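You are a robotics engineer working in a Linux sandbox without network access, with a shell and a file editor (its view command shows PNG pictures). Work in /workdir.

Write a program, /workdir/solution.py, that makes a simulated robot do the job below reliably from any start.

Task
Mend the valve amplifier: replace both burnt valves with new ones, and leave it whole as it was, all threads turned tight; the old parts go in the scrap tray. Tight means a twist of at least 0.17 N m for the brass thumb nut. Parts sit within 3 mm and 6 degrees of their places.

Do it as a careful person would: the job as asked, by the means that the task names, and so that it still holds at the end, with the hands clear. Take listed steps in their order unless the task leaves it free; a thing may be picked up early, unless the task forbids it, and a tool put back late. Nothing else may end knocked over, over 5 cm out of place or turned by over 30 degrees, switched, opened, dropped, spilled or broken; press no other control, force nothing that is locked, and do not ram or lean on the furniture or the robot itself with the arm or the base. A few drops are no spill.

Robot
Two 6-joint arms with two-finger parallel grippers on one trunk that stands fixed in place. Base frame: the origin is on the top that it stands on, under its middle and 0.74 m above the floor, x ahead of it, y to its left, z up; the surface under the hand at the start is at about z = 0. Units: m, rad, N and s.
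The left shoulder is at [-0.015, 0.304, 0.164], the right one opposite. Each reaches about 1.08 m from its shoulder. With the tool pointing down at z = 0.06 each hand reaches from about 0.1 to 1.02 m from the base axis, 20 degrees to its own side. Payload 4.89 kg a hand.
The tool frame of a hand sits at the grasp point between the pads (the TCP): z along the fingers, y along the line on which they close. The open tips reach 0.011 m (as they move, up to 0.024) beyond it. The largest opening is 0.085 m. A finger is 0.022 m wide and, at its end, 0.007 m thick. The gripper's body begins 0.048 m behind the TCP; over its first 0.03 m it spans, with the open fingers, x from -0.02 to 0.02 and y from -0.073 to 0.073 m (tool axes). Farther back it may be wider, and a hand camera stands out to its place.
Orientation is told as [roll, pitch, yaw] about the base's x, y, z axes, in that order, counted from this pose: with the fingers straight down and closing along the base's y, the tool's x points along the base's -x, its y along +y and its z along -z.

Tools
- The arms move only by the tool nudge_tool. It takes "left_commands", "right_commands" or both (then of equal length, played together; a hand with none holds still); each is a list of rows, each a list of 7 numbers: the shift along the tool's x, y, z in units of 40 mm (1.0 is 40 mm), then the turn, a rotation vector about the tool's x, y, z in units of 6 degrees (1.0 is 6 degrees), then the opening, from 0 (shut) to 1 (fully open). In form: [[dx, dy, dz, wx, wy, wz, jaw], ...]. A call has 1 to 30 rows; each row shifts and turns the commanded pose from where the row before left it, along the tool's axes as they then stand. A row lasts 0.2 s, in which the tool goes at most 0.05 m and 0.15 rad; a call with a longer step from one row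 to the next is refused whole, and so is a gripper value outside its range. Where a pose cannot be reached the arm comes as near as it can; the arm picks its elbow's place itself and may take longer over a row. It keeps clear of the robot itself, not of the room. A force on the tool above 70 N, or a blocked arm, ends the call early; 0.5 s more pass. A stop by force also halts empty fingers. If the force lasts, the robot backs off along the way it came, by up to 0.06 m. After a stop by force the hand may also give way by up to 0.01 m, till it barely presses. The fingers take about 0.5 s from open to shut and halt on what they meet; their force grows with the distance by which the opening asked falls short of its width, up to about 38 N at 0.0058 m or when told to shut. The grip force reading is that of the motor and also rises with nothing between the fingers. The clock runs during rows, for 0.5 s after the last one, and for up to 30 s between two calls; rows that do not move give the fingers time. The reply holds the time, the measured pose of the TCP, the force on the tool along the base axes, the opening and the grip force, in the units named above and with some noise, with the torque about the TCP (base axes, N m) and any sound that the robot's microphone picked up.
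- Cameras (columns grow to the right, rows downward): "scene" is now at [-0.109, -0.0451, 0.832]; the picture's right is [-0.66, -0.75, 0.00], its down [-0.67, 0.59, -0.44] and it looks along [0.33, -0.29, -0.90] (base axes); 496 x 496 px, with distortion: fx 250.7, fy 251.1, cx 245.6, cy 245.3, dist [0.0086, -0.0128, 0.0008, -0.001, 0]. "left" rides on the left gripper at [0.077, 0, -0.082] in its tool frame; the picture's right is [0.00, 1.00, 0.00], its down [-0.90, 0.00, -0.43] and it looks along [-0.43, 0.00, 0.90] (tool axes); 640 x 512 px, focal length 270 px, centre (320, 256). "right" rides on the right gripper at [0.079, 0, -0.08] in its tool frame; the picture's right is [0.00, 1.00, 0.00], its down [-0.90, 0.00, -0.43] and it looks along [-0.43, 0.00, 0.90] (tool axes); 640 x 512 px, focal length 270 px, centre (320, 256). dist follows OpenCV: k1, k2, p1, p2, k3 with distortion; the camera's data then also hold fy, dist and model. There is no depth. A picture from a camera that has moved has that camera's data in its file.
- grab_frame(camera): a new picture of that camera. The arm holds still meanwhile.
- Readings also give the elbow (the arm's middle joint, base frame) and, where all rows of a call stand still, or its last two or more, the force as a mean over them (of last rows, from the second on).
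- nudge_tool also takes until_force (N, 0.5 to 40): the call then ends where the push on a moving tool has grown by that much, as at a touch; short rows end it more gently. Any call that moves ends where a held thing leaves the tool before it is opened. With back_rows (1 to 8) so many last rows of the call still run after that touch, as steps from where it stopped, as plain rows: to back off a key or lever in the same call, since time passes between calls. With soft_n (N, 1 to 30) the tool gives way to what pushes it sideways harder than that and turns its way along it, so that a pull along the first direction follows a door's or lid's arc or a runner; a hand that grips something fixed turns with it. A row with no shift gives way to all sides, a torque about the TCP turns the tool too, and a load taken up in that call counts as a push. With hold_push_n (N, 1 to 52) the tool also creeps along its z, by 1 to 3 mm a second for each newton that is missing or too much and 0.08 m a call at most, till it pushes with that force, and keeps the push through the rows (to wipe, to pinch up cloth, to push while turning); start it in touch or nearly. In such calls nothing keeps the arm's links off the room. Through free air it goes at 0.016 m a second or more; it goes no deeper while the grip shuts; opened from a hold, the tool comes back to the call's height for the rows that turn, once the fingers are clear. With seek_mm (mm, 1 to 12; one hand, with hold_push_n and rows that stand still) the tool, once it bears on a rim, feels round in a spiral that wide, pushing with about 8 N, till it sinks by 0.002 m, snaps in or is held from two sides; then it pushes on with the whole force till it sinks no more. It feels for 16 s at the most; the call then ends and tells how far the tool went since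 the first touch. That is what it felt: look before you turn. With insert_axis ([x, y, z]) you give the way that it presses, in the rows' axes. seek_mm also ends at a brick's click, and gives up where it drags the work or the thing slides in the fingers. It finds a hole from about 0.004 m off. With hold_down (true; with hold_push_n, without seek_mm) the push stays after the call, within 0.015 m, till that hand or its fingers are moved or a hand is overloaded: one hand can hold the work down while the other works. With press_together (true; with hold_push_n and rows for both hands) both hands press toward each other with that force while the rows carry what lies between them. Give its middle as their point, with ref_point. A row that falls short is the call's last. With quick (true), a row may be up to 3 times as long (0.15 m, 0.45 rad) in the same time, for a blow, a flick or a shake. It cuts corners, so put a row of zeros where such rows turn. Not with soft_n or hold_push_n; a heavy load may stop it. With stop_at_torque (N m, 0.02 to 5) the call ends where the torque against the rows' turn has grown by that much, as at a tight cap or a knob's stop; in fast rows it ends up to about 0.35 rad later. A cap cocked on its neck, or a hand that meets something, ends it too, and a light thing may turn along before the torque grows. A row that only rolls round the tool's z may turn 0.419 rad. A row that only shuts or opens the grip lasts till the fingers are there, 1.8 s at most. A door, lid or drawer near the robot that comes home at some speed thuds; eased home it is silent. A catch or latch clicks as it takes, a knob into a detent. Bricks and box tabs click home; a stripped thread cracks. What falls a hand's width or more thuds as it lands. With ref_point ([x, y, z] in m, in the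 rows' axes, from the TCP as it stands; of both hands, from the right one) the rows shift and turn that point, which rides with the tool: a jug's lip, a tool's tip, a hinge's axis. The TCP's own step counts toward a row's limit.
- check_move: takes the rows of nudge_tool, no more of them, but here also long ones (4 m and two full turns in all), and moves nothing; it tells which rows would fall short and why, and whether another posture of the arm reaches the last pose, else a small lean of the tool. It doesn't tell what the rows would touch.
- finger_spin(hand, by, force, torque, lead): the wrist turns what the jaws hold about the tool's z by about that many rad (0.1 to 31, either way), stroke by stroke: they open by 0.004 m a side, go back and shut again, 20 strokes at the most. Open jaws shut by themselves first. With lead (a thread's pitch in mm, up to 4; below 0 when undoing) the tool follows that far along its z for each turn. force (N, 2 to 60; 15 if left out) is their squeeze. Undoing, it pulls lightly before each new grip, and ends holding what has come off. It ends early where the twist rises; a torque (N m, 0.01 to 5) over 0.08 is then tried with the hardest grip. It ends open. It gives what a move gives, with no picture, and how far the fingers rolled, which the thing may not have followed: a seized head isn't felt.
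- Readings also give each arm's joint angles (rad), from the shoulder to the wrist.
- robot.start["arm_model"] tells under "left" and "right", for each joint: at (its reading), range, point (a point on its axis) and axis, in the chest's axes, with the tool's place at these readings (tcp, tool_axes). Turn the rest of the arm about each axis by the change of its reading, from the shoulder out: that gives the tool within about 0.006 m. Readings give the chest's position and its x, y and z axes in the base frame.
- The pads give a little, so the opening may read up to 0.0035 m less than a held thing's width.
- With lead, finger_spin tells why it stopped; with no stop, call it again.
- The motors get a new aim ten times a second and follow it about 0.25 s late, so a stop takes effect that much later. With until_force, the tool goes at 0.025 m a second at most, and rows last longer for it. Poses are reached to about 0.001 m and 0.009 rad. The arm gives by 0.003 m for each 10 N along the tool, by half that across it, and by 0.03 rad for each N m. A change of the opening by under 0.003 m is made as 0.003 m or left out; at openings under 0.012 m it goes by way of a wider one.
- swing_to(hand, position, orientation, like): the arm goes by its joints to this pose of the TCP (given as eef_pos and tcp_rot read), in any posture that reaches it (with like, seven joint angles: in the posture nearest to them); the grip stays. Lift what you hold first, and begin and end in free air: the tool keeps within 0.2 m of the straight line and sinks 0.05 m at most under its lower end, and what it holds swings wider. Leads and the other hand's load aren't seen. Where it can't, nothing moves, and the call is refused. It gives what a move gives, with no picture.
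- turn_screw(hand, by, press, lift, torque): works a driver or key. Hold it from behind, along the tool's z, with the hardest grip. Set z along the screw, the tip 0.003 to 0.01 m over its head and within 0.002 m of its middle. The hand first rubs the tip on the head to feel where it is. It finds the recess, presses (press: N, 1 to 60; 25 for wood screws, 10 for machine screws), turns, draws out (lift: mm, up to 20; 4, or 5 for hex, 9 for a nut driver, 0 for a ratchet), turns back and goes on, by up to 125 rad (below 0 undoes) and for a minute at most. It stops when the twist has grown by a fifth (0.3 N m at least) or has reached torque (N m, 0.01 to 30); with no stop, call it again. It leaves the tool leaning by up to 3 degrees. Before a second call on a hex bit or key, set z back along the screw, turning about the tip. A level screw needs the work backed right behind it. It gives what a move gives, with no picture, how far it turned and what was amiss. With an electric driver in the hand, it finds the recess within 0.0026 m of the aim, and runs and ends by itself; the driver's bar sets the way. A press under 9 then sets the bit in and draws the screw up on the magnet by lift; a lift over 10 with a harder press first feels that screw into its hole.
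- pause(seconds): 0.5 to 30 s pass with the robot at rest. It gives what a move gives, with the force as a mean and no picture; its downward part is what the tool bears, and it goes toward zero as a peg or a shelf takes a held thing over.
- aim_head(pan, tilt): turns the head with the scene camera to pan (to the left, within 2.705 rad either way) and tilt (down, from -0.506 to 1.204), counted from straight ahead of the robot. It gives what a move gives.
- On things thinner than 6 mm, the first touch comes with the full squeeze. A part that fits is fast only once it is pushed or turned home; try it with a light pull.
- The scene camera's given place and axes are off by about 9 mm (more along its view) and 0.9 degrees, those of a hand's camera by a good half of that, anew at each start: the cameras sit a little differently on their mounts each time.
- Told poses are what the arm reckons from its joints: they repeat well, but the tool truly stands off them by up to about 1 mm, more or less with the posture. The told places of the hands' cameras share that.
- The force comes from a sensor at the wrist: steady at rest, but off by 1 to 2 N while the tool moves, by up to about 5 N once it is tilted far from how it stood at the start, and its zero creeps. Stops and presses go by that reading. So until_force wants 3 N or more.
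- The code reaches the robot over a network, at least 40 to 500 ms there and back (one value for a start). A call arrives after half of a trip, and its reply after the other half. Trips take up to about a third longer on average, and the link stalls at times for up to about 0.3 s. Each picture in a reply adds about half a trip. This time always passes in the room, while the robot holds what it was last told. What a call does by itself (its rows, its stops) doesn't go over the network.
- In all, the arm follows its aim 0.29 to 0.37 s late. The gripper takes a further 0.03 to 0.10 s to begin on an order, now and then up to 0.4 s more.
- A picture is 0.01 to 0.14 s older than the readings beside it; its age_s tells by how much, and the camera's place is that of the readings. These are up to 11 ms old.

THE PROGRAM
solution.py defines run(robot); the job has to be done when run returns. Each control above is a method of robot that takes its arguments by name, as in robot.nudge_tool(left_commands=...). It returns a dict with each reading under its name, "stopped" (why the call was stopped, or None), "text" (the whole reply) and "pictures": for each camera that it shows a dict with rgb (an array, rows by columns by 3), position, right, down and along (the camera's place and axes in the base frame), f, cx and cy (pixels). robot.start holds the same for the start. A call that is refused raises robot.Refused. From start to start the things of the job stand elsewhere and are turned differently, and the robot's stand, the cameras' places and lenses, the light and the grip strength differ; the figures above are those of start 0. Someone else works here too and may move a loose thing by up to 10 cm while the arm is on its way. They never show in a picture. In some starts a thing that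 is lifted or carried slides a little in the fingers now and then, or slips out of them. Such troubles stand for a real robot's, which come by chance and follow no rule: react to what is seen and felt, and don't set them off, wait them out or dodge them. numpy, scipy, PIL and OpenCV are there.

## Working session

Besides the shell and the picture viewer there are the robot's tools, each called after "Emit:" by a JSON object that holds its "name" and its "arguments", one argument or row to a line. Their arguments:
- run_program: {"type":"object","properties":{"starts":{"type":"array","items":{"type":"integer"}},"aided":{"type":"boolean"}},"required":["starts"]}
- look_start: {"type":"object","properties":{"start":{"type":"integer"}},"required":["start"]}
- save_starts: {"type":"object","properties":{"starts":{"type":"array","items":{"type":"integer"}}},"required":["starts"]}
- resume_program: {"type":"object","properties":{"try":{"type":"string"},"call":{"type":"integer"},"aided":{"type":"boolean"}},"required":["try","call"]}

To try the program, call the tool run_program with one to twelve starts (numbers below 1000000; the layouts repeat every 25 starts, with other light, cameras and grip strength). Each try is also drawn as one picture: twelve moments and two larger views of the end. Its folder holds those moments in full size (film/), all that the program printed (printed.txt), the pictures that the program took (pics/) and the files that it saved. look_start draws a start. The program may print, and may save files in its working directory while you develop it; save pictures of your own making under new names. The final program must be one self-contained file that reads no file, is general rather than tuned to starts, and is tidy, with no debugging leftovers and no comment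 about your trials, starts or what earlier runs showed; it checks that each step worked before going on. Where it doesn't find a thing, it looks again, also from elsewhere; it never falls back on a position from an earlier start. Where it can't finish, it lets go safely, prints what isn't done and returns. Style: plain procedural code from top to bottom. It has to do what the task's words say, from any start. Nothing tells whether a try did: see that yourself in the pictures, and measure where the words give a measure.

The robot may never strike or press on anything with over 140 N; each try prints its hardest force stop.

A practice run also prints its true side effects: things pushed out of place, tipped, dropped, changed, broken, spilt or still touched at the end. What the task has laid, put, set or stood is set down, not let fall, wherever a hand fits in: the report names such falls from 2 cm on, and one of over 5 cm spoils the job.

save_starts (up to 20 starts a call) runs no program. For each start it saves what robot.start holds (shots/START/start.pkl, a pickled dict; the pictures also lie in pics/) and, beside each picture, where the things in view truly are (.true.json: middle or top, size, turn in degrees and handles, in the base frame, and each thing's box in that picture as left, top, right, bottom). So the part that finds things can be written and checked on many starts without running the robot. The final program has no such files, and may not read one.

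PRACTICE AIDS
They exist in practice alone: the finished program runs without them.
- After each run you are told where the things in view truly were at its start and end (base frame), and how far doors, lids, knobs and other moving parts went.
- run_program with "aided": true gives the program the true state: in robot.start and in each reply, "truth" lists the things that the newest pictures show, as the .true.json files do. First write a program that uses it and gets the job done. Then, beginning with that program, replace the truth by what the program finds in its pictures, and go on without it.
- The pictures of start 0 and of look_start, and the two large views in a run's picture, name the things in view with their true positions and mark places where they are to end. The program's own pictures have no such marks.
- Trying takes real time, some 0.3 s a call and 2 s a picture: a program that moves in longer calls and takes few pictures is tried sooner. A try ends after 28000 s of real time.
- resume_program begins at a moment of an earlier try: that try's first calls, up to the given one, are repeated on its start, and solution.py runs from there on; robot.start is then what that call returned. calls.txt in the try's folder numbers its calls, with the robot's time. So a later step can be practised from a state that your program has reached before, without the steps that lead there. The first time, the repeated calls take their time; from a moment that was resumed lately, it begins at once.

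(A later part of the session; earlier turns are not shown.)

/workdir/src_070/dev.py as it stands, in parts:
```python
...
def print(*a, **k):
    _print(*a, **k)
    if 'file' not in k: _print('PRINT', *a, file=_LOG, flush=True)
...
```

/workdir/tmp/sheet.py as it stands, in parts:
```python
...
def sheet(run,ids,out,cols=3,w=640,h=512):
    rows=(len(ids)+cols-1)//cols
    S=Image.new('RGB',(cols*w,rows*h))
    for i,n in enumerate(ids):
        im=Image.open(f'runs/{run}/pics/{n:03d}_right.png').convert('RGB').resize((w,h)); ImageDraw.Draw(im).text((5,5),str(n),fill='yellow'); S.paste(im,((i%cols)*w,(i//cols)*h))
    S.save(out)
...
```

```bash
cd /workdir; ls runs/070_start252 | head -20; grep -n "def measure_pins" -B2 -A32 solution.py; grep -n "PINS" solution.py; for s in 240 244 245 246 247 248 249 250 251 252 253 254; do echo "$s snap: $(grep -ci snap runs/070_start$s/calls.txt) spins: $(grep -c finger_spin runs/070_start$s/calls.txt)"; done; sed -n 1,5p runs/070_start252/calls.txt | cut -c1-300
```

```text
calls.txt
film
film.png
pics
printed.txt
solution.py
1278-
1279-
1280:def measure_pins(place, view):
1281-    """The frame of a valve whose pins face the camera, with x and y along their square; None if they are not seen."""
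1282-    busy = cv2.GaussianBlur(cv2.morphologyEx(view["rgb"][..., 1], cv2.MORPH_GRADIENT, np.ones((5, 5))), (0, 0), 2)
1283-    shifts = np.linspace(-0.005, 0.005, 15)
1284-    places = [place @ flat(x, y, 0, roll) for x, y, roll in product(shifts, shifts, np.radians(np.arange(-45, 45, 4)))]
1285-    scores = sample(busy, project(view, np.array([apply(place, PINS) for place in places]))).prod(1)
1286-    model = {"edges": lambda eye: PIN_EDGES, "boxes": [], "others": [], "pivot": np.eye(4)}
1287-    freedom = (0.001, 0.001, 0.003, 0.05, 0.05, 0.05)
1288-    place, share = fit([view], model, places[scores.argmax()], freedom, reaches=(5, 4, 3, 3, 2, 2))
1289-    return place if share > 0.6 else None
1290-
1291-
1292-def views_around():
1293-    """Pictures from the start, then from higher up and from the head, without swinging the shoulder."""
1294-    robot = STATE["robot"]
1295-    yield STATE["first view"]
1296-    heading = reading("joint angles")[0]
1297-    for out, yaw in ((0.3, 0), (0.3, -1.3), (0.3, 1.3), (0.42, 0), (0.2, 0)):
1298-        x, y, _ = apply(flat(*FOOT, 0, heading), (out, 0.134, 0))
1299-        if travel(from_above(x, y, 0.46, yaw)):
1300-            yield look()
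1301-    for pan in (-0.4, -1.0):
1302-        STATE["reply"] = robot.aim_head(pan=pan, tilt=1.05)
1303-        yield view_of(robot.grab_frame(camera="scene")["pictures"]["scene"], False)
1304-
1305-
1306-def without_amplifier(view):
1307-    return without(view, [THINGS[name] for name in ("amplifier", *MOUNTED)])
1308-
1309-
1310-def calibrate(place):
1311-    """Measure the closed amplifier from all sides, and with it how the camera sits on the hand."""
1312-    MOUNTED.update(SEATS)
947:PINS = np.array(list(product((-0.006, 0.006), (-0.006, 0.006), [0.0016])))
948:PIN_EDGES = np.vstack([circle(0, 0, 0.014, 0.0153, DARKER, 48)] + [circle(*pin, 0.0017, LIGHTER, 12) for pin in PINS])
1285:    scores = sample(busy, project(view, np.array([apply(place, PINS) for place in places]))).prod(1)
240 snap: 0 spins: 12
244 snap: 0 spins: 12
245 snap: 0 spins: 12
246 snap: 0 spins: 12
247 snap: 0 spins: 12
248 snap: 0 spins: 12
249 snap: 0 spins: 12
250 snap: 0 spins: 12
251 snap: 0 spins: 12
252 snap: 0 spins: 12
253 snap: 0 spins: 12
254 snap: 0 spins: 12
1 3.4 s nudge_tool
2 4.4 s check_move
3 6.1 s nudge_tool
4 7.2 s nudge_tool
5 7.3 s grab_frame
```

View /workdir/runs/070_start252/film.png

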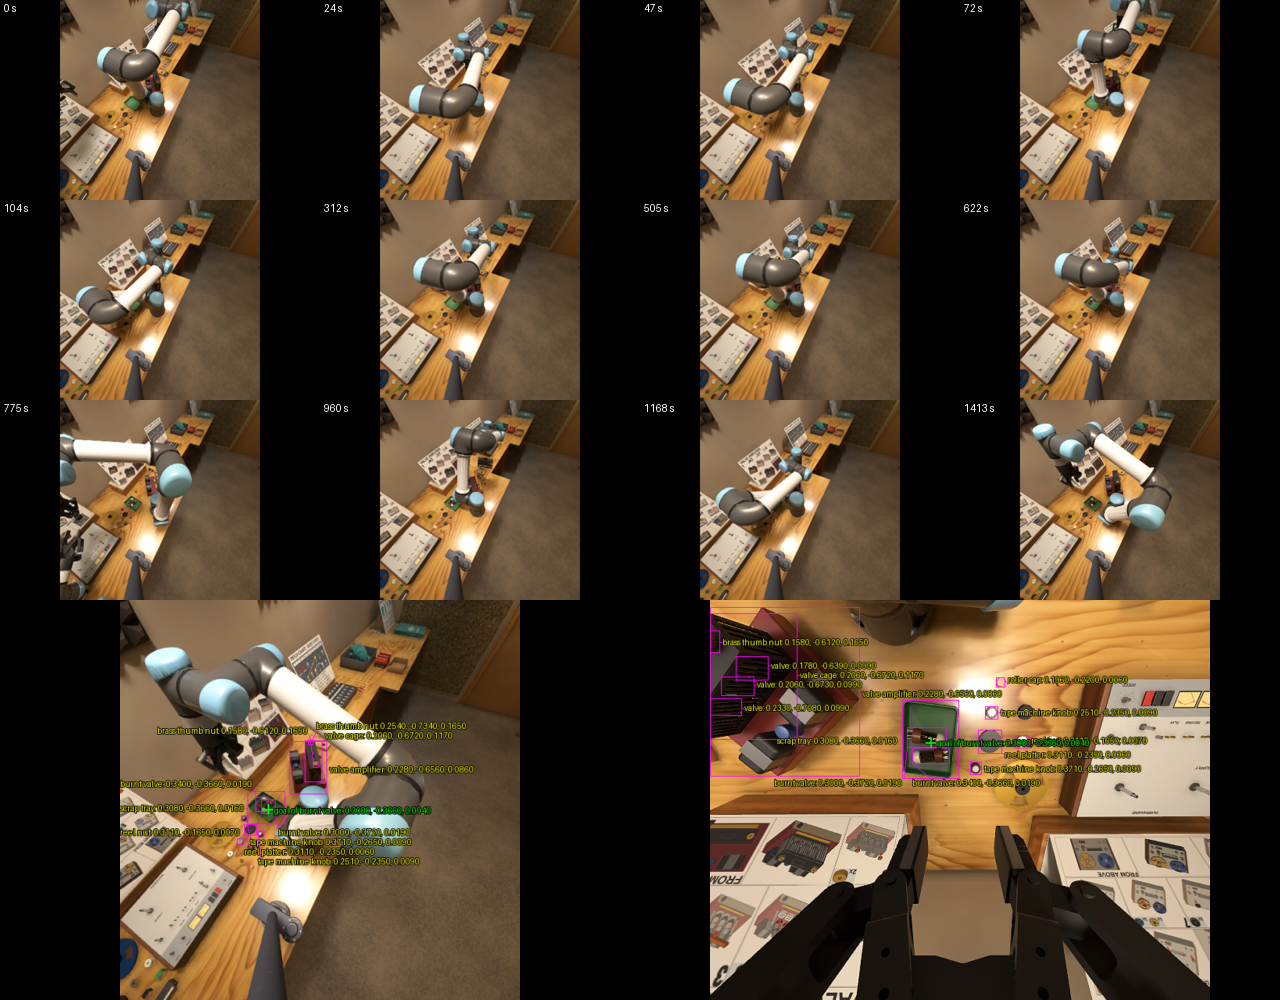

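View /workdir/runs/070_start250/film.png

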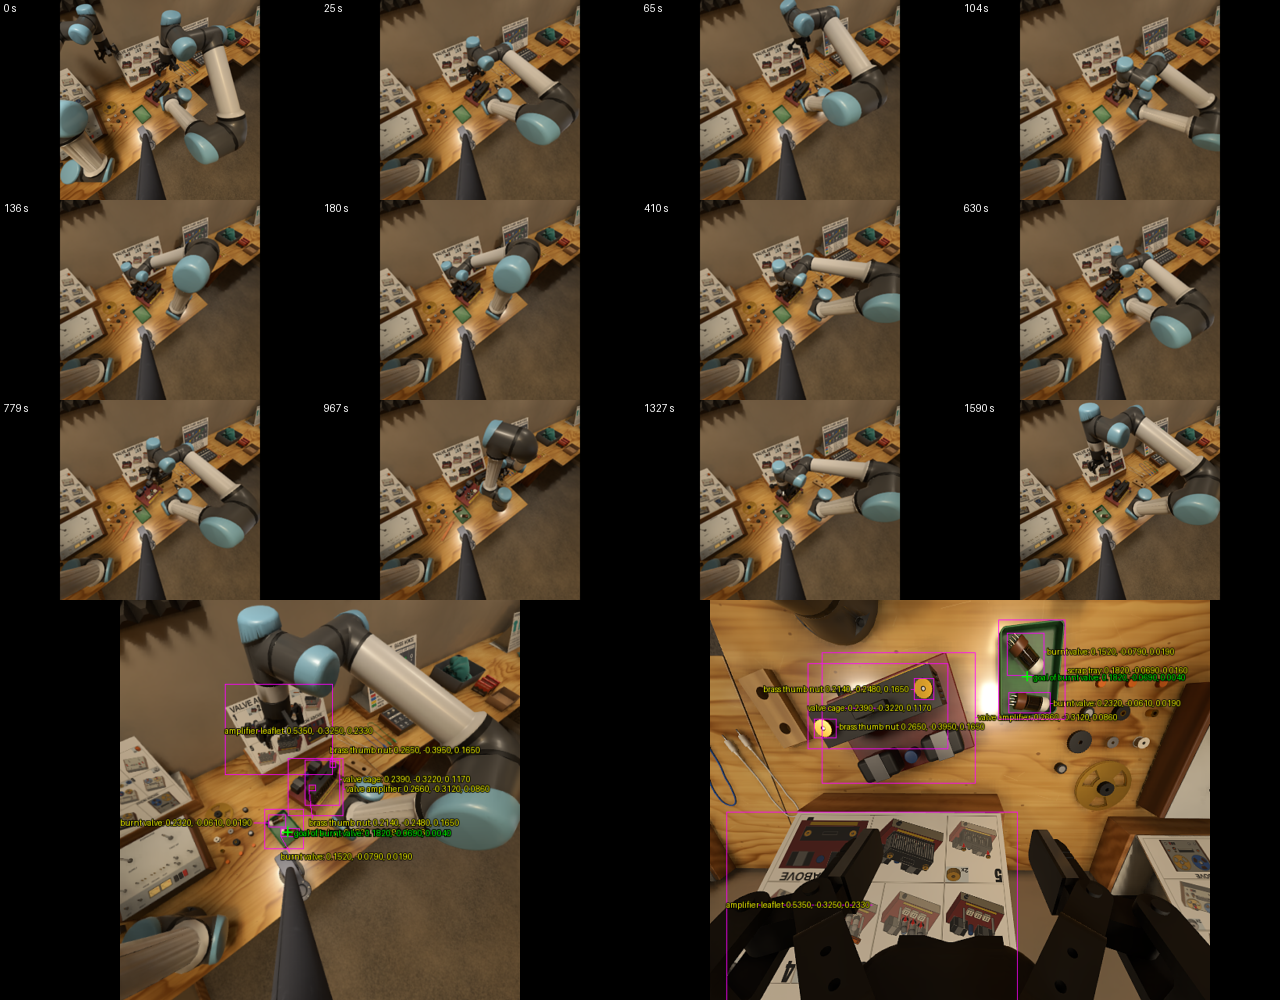

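```bash
cd /workdir; ls runs/070_start250/pics | tail -5; ls runs/070_start250/pics/*.png | wc -l; grep -n finger_spin runs/070_start250/calls.txt | tr '\n' ';'; cat > tmp/chk70.py <<'E'
import glob,re,os,numpy as np,cv2,json
tiles=[]
for s in (240,244,245,246,247,248,249,250,251,252,253,254):
    d=f'runs/070_start{s}'
    pics=sorted(glob.glob(d+'/pics/*right.png'))
    calls=[l.split() for l in open(d+'/calls.txt')]
    spins=[int(c[0]) for c in calls if c[-1]=='finger_spin']
    g=int(np.argmax(np.diff(spins))); first=spins[g+1]
    nums=[int(os.path.basename(p).split('_')[0]) for p in pics]
    print(s,first,[n for n in nums if n<first][-16:])
E
python3 tmp/chk70.py; cat tmp/sheet.py
```

```text
497_right.png
514_right.json
514_right.png
522_right.json
522_right.png
73
113:113 289.2 s finger_spin;114:114 351.8 s finger_spin;115:115 410.5 s finger_spin;131:131 506.8 s finger_spin;132:132 570.0 s finger_spin;133:133 630.1 s finger_spin;426:426 1259.8 s finger_spin;429:429 1323.7 s finger_spin;432:432 1362.0 s finger_spin;454:454 1459.5 s finger_spin;457:457 1524.3 s finger_spin;460:460 1560.8 s finger_spin;240 420 [267, 281, 296, 303, 312, 330, 344, 356, 362, 371, 380, 393, 400, 404, 408, 418]
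244 438 [282, 289, 294, 309, 321, 327, 337, 354, 368, 379, 385, 395, 411, 419, 423, 428]
245 467 [342, 357, 369, 375, 385, 393, 409, 419, 423, 427, 431, 439, 443, 448, 457, 464]
246 447 [291, 305, 321, 327, 336, 344, 358, 372, 384, 390, 400, 416, 423, 428, 434, 443]
247 402 [265, 276, 289, 303, 314, 321, 330, 343, 354, 358, 362, 367, 374, 378, 382, 395]
248 367 [212, 225, 241, 247, 258, 273, 286, 300, 306, 317, 330, 337, 343, 347, 359, 366]
249 435 [289, 297, 311, 322, 328, 338, 350, 364, 377, 382, 392, 407, 415, 419, 423, 432]
250 426 [276, 285, 293, 307, 318, 324, 335, 347, 361, 372, 379, 389, 405, 412, 416, 420]
251 388 [238, 251, 263, 269, 280, 295, 309, 322, 328, 338, 353, 360, 364, 370, 380, 387]
252 378 [245, 257, 263, 273, 285, 299, 310, 317, 326, 340, 347, 351, 355, 365, 372, 376]
253 397 [247, 251, 265, 276, 283, 292, 306, 319, 335, 341, 350, 364, 371, 375, 380, 389]
254 392 [252, 264, 270, 279, 294, 307, 320, 326, 336, 352, 359, 364, 368, 377, 384, 389]
import sys
from PIL import Image, ImageDraw
def sheet(run,ids,out,cols=3,w=640,h=512):
    rows=(len(ids)+cols-1)//cols
    S=Image.new('RGB',(cols*w,rows*h))
    for i,n in enumerate(ids):
        im=Image.open(f'runs/{run}/pics/{n:03d}_right.png').convert('RGB').resize((w,h)); ImageDraw.Draw(im).text((5,5),str(n),fill='yellow'); S.paste(im,((i%cols)*w,(i//cols)*h))
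    S.save(out)
if __name__=='__main__': sheet(sys.argv[1],[int(a) for a in sys.argv[2:]],'tmp/sheet.png')
```

```bash
cd /workdir; cat > tmp/chk71.py <<'E'
import glob,os,re,numpy as np
from PIL import Image, ImageDraw
S=Image.new('RGB',(4*480,3*384))
for i,s in enumerate((240,244,245,246,247,248,249,250,251,252,253,254)):
    d=f'runs/070_start{s}'
    pics=sorted(glob.glob(d+'/pics/*right.png'))
    calls=[l.split() for l in open(d+'/calls.txt')]
    print(s, len(pics), sum(c[-1]=='grab_frame' for c in calls))
E
python3 tmp/chk71.py; python3 - <<'E'
import sys; sys.path.insert(0,'/workdir/tmp')
import os,glob; os.chdir('/workdir')
from sheet import sheet
n=[int(os.path.basename(p).split('_')[0]) for p in sorted(glob.glob('runs/070_start250/pics/*right.png'))]
print(n[-24:]); sheet('070_start250',n[-22:-6],'tmp/sheet.png',4,480,384)
E
```

```text
240 70 69
244 74 73
245 77 76
246 74 73
247 62 61
248 55 54
249 73 72
250 71 70
251 60 59
252 59 58
253 62 61
254 61 60
[318, 324, 335, 347, 361, 372, 379, 389, 405, 412, 416, 420, 429, 437, 441, 445, 453, 462, 466, 484, 493, 497, 514, 522]
```

View /workdir/tmp/sheet.png

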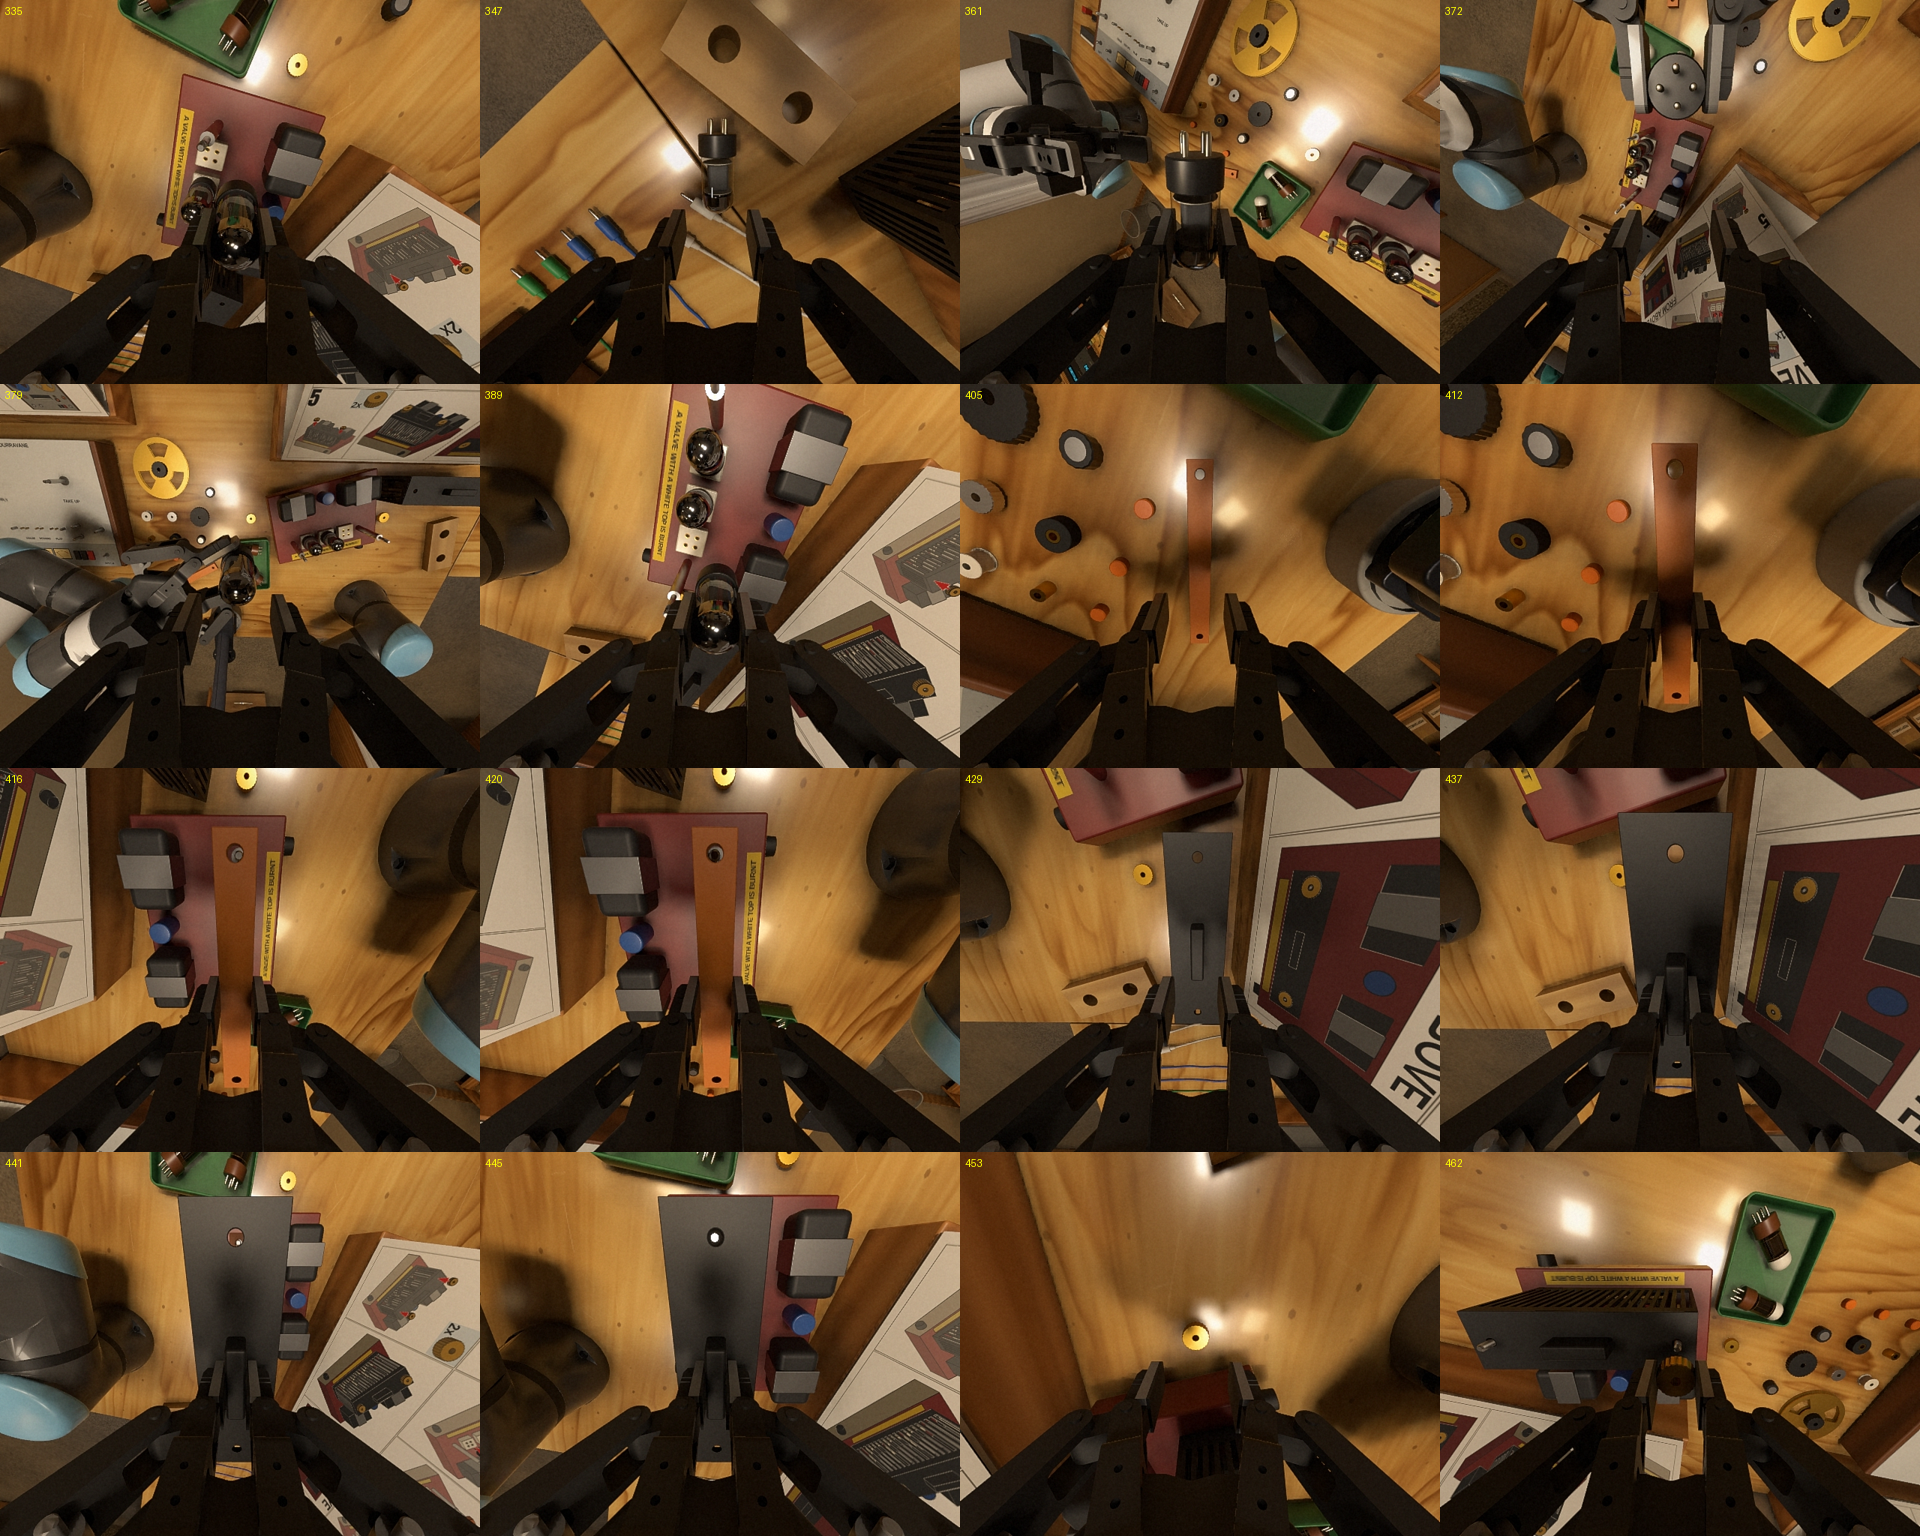

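```bash
cd /workdir; cmp solution.py runs/070_start250/solution.py && echo same; grep -n "def tighten_nut" -B32 -A32 solution.py; python3 - <<'E'
import sys; sys.path.insert(0,'/workdir/tmp')
import os,glob; os.chdir('/workdir')
from PIL import Image, ImageDraw
S=Image.new('RGB',(8*250,8*200))
def nums(s): return [int(os.path.basename(p).split('_')[0]) for p in sorted(glob.glob(f'runs/070_start{s}/pics/*right.png'))]
for s in (244,245,247,253): print(s,nums(s), [l.split()[0] for l in open(f'runs/070_start{s}/calls.txt') if 'finger_spin' in l])
E
```

```text
same
1962-    hold(name, inverse(from_above(0, 0, NUT["grip"])))
1963-    STATE["handy"] = True
1964-    rise(0.03, 0.006)
1965-    check_hold()
1966-
1967-
1968-def undo_nut(name):
1969-    if is_seated(name):
1970-        unscrew(name)
1971-    set_aside(name, 0.04)
1972-
1973-
1974-def turn_over(name):
1975-    """Turn the held nut over on the bench: take it at a slant, stand it on its rim and tip it on."""
1976-    slanted = from_above(0, 0, 0.0065, 0, 0.7) @ frame((-0.004, 0, -0.022))
1977-    tool = set_down(name, [[slanted]]) @ slanted
1978-    if not travel(backed(tool, HOVER)) or not reach_in(tool):
1979-        raise Trouble(f"the hand cannot get at the {name}")
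1980-    set_jaws(0)
1981-    hold(name, inverse(slanted))
1982-    STATE["handy"] = False
1983-    rise(0.05, 0.008)
1984-    pushes = [from_above(-0.026, 0, 0.043, turn) for turn in (0, np.pi)]
1985-    spot = set_down(name, [pushes], frame((-0.0065, 0, 0.0125), (0, np.pi / 2, 0)))
1986-    STATE["fallen"] = name
1987-    for tool in spot @ pushes:
1988-        if travel(backed(tool, HOVER), 0) and reach_in(tool):
1989-            slide(shifted(tool, 0.03 * spot[:3, 0]), 0.003, until_force=5)
1990-            break
1991-    rise(HOVER)
1992-
1993-
1994:def tighten_nut(name):
1995-    """Set a nut on its stud and turn it down till it is tight. One that turns without end is upside down."""
1996-    if is_seated(name):
1997-        close_in(name)
1998-    else:
1999-        fetch(name, 0.05)
2000-        turns = [rolled(SEATS[name], turn) for turn in np.arange(12) * np.pi / 6]
2001-        seat_on(min(turns, key=lambda seat: wrist_turn(tool_for(place_of("amplifier") @ seat))), 0.04, 0.012, 0.0087)
2002-        STATE["held"], STATE["turned"], MOUNTED[name] = None, 0.0, SEATS[name]
2003-        put(name, place_of("amplifier") @ SEATS[name])
2004-    for _ in range(6):
2005-        stopped = spin(by=31.0, lead=1.0, torque=0.25)
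2006-        STATE["turned"] += abs(STATE["reply"].get("fingers rolled", 0))
2007-        if stopped:
2008-            break
2009-        x, y, z = place_of(name)[:3, 3] + UP * 0.001 * max(THREAD_TURNS - STATE["turned"] / (2 * np.pi), 0)
2010-        set_jaws(STATE["gap"])
2011-        settle(from_above(x, y, z + NUT["grip"], yaw_of(STATE["tool"] @ DOWN)))
2012-    set_jaws(STATE["gap"])
2013-    rise(HOVER, 0.012)
2014-    if not stopped:
2015-        unscrew(name)
2016-        turn_over(name)
2017-    if "rose to the torque" not in stopped:
2018-        raise Trouble(f"the {name} did not get tight ({stopped or 'it was upside down'})")
2019-    if STATE["turned"] < 0.7 * 2 * np.pi * THREAD_TURNS:
2020-        unscrew(name)
2021-        raise Trouble(f"the {name} went tight too early")
2022-
2023-
2024-def refit(name, clear, first):
2025-    """Put the bar or the cage back over the studs."""
2026-    fetch(name, clear if name in MOUNTED else 0.05)
244 [0, 6, 11, 16, 21, 26, 31, 36, 41, 46, 51, 57, 62, 67, 72, 77, 88, 92, 102, 106, 116, 121, 125, 130, 134, 139, 154, 158, 163, 167, 177, 185, 199, 207, 215, 219, 227, 235, 239, 247, 251, 261, 268, 272, 282, 289, 294, 309, 321, 327, 337, 354, 368, 379, 385, 395, 411, 419, 423, 428, 439, 446, 451, 455, 467, 476, 480, 502, 511, 515, 535, 543, 547, 555] ['116', '117', '118', '157', '158', '159', '438', '441', '448', '471', '474', '479']
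245 [0, 6, 11, 16, 21, 26, 31, 36, 41, 46, 51, 56, 61, 67, 72, 80, 89, 94, 103, 108, 117, 121, 126, 130, 135, 149, 158, 171, 179, 186, 191, 199, 206, 210, 219, 223, 232, 240, 244, 253, 260, 266, 277, 285, 298, 311, 317, 327, 342, 357, 369, 375, 385, 393, 409, 419, 423, 427, 431, 439, 443, 448, 457, 464, 468, 476, 484, 492, 501, 505, 527, 536, 542, 566, 574, 578, 586] ['113', '114', '115', '132', '133', '134', '467', '470', '475', '502', '509', '512']
247 [0, 6, 11, 16, 21, 26, 31, 37, 43, 49, 54, 59, 64, 69, 74, 79, 94, 103, 117, 125, 133, 137, 145, 153, 157, 165, 169, 179, 185, 189, 199, 206, 212, 223, 232, 245, 259, 265, 276, 289, 303, 314, 321, 330, 343, 354, 358, 362, 367, 374, 378, 382, 395, 403, 407, 411, 421, 430, 435, 458, 467, 471] ['66', '67', '68', '85', '86', '87', '402', '408', '412', '438', '444', '451']
253 [0, 6, 11, 16, 21, 26, 31, 37, 42, 47, 52, 57, 62, 67, 72, 87, 96, 109, 117, 125, 130, 139, 146, 150, 159, 163, 173, 180, 184, 193, 201, 205, 215, 219, 224, 228, 239, 247, 251, 265, 276, 283, 292, 306, 319, 335, 341, 350, 364, 371, 375, 380, 389, 397, 402, 406, 415, 425, 429, 447, 456, 460] ['61', '62', '63', '80', '81', '82', '397', '400', '403', '425', '428', '431']
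```

```bash
cd /workdir; python3 - <<'E'
from PIL import Image, ImageDraw
rows={244:[121,125,130,134,139,154],245:[419,423,427,431,448,457],247:[343,354,358,362,374,378],253:[201,205,215,219,224,228]}
w,h=330,264
S=Image.new('RGB',(6*w,4*h))
for r,(s,ids) in enumerate(rows.items()):
    for c,n in enumerate(ids):
        im=Image.open(f'runs/070_start{s}/pics/{n:03d}_right.png').convert('RGB').resize((w,h)); ImageDraw.Draw(im).text((5,5),f'{s} {n}',fill='yellow'); S.paste(im,(c*w,r*h))
S.save('tmp/sheet.png')
E
grep -n "#" solution.py | head -60; sed -n 1,30p solution.py
```

```text
15:STATE = {}          # the robot, its last reply, the commanded pose, the camera's correction
16:THINGS = {}         # name -> (frame, boxes): what the arm has to keep clear of
17:MOUNTED = {}        # name -> frame on the amplifier, for the parts that sit on it
24:# ---------------------------------------------------------------- frames
90:DOWN = frame(turn=(0, np.pi, 0))        # fingers straight down, closing along y
98:# ---------------------------------------------------------------- the arm's geometry
102:FOOT = np.array([0.06, -0.42])          # the right arm's first axis
103:SHOULDER_SWEEP = 0.224                  # how far its shoulder swings out, at the height of the cage
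104:OWN_MARGIN = 0.01                       # how far the robot keeps its fingers from its arm
105:SPIN_RADIUS = 0.195                     # this near to the first axis, the shoulder is in the way of rolling fingers
106:HOVER = 0.065                           # how far from a thing the hand stops to look at it
107:MARGINS = (0.015, 0.015, 0.011, 0.008, 0.006, 0.006, 0.006)     # the room kept on the way, for each attempt at a step
108:CLUTTER_HEIGHT = 0.035                  # how high odds and ends on the bench are taken to be
109:FAR_LIMIT = 0.435                       # how far ahead the bench is taken to be free, till the leaflets are seen
110:ARM_GIVE = 0.008                        # how far the hand lags when it drags the amplifier
319:# ---------------------------------------------------------------- moving
477:# ---------------------------------------------------------------- seeing
774:# ---------------------------------------------------------------- the things of the job
775:#
776:# A kind of thing has boxes that contain it, a colour pattern to find it by (with the step and the
777:# least likeness of that search), its edges for an eye, and the width and height at which the jaws
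778:# take it. "freedom" is how far it may be from where it is expected, along and about its own axes;
779:# "play" is the same for it in the fingers, in the tool's axes. Its frame lies under its middle, with
780:# x along its length; a valve's frame lies at the tips of its pins, with z along the valve.
790:LEVELS = (0, TRAY_FLOOR, 0.022, DECK, 0.095, 0.105, 0.142, 0.159)       # the tops that a part can lie on
791:FLATS = np.radians(15)      # a valve's glass has twelve flats, turned by this against the square of its pins
829:TIPPED_CAGE = {             # the cage lying on its side, with its handle toward y
850:TIPPED_BAR = {              # the bar lying on its narrow side
954:THREAD_TURNS = 6.3          # turns of a nut, 1 mm each, from where its thread takes to its seat
955:MEETING = flat(0.33, -0.03, 0.36, -1.0) @ frame(turn=(0, np.pi / 2, 0))     # the left hand, holding a valve upright
956:STANDS = ((0.3, -0.3), (0.38, -0.32), (0.25, -0.24), (0.38, -0.24))         # the right hand, while the left arm swings
960:GUISES = {"cage": ("cage", "tipped cage"), "bar": ("tipped bar", "bar")}    # what a long part may be after a fall
1037:# ---------------------------------------------------------------- finding the things
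1191:    if name == "tipped cage":       # from one side alone, the floor at a corner of the bench looks like it
1389:# ---------------------------------------------------------------- handling
1601:        grip = {"held": grip["held"] @ END_FOR_END, "handy": False}      # too wide for the glass: this is the base
1745:# ---------------------------------------------------------------- the steps of the job
"""Mend the valve amplifier: open it, swap the two burnt valves for new ones and close it again.

The right arm does the job; the left one only holds a new valve while the right one changes its
grip. Places are 4 x 4 frames in the base frame. Things are found by colour, then measured by fitting
their edges in the hand camera's pictures. Every move through the air is checked against a model of
the arm and the bench.
"""
from itertools import islice, product

import cv2
import numpy as np
from scipy.spatial.transform import Rotation

UP = np.array([0.0, 0.0, 1.0])
STATE = {}          # the robot, its last reply, the commanded pose, the camera's correction
THINGS = {}         # name -> (frame, boxes): what the arm has to keep clear of
MOUNTED = {}        # name -> frame on the amplifier, for the parts that sit on it


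class Trouble(Exception):
    """A step did not work out."""


# ---------------------------------------------------------------- frames

def frame(position=(0, 0, 0), turn=(0, 0, 0)):
    """A frame from a position and a rotation vector or matrix."""
    result = np.eye(4)
    turn = np.asarray(turn, float)
    result[:3, :3] = turn if turn.ndim == 2 else cv2.Rodrigues(turn)[0]
```

View /workdir/tmp/sheet.png

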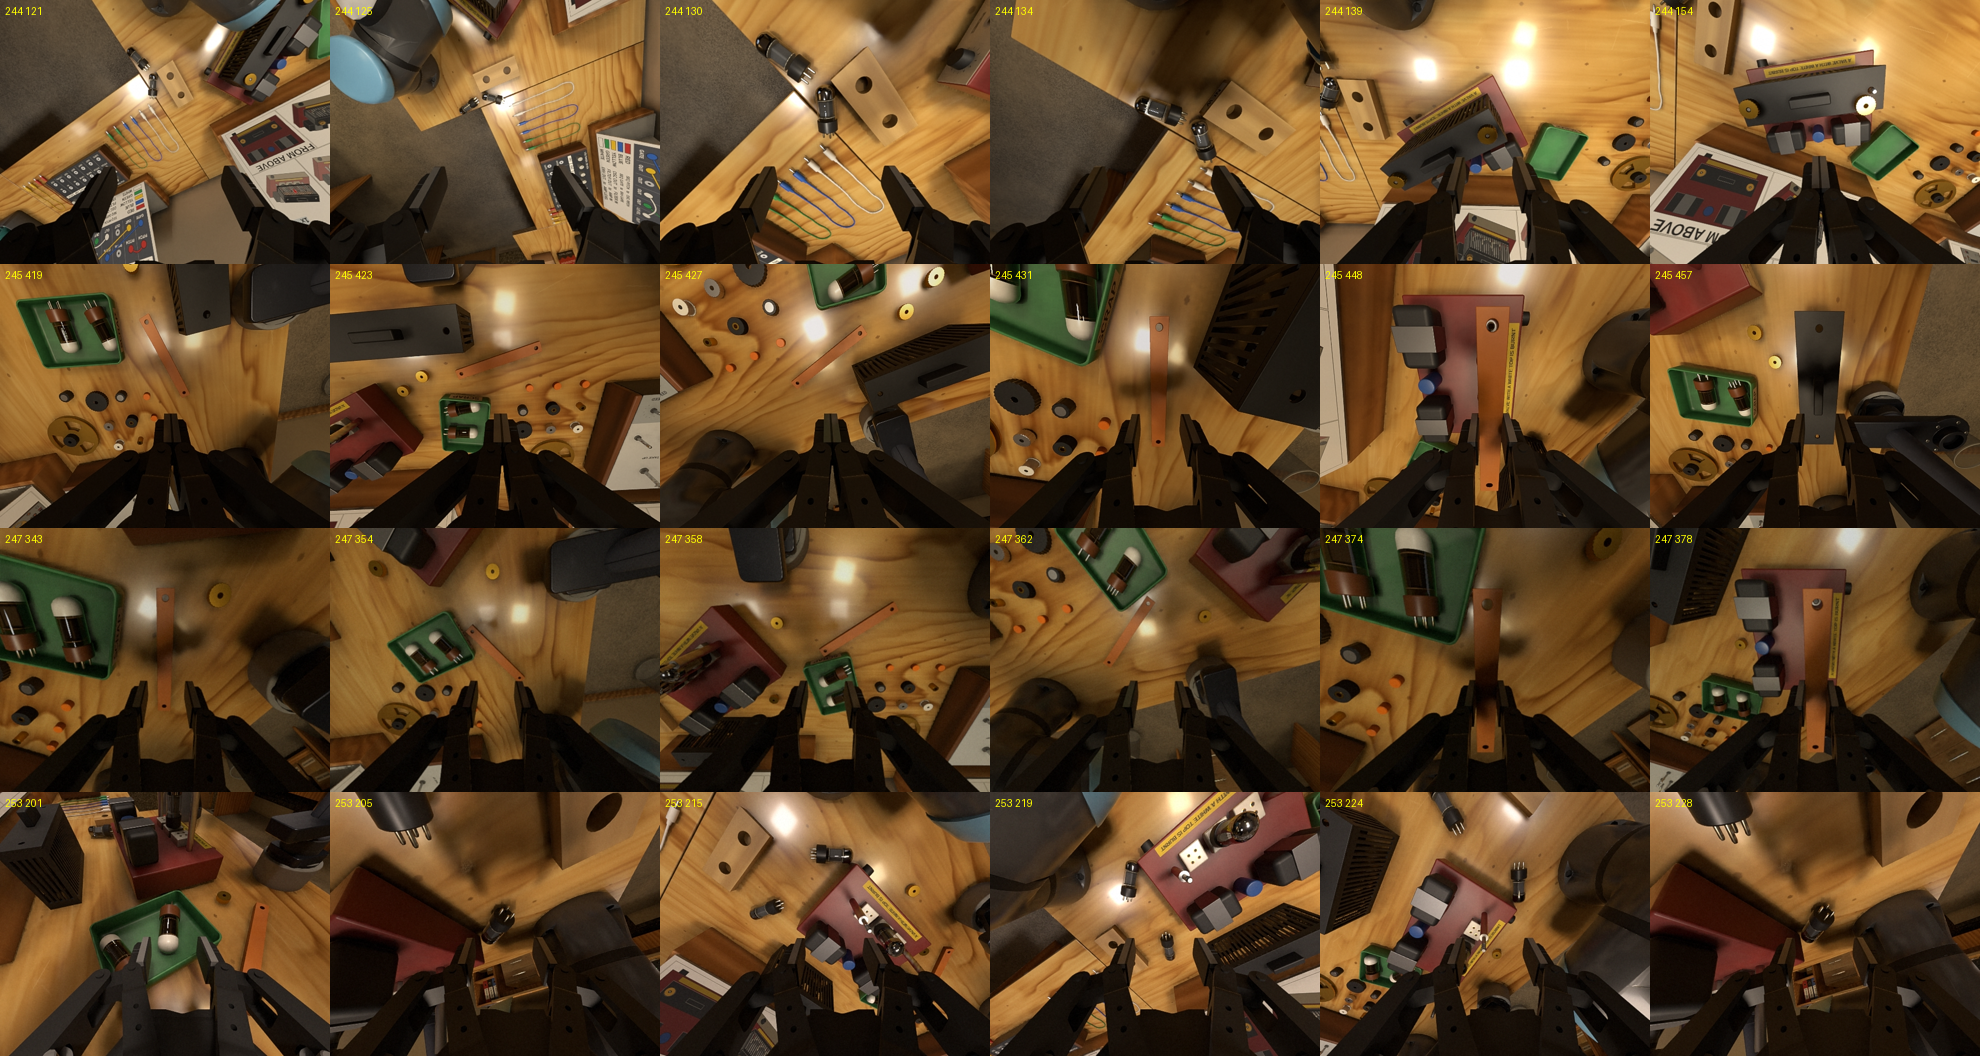

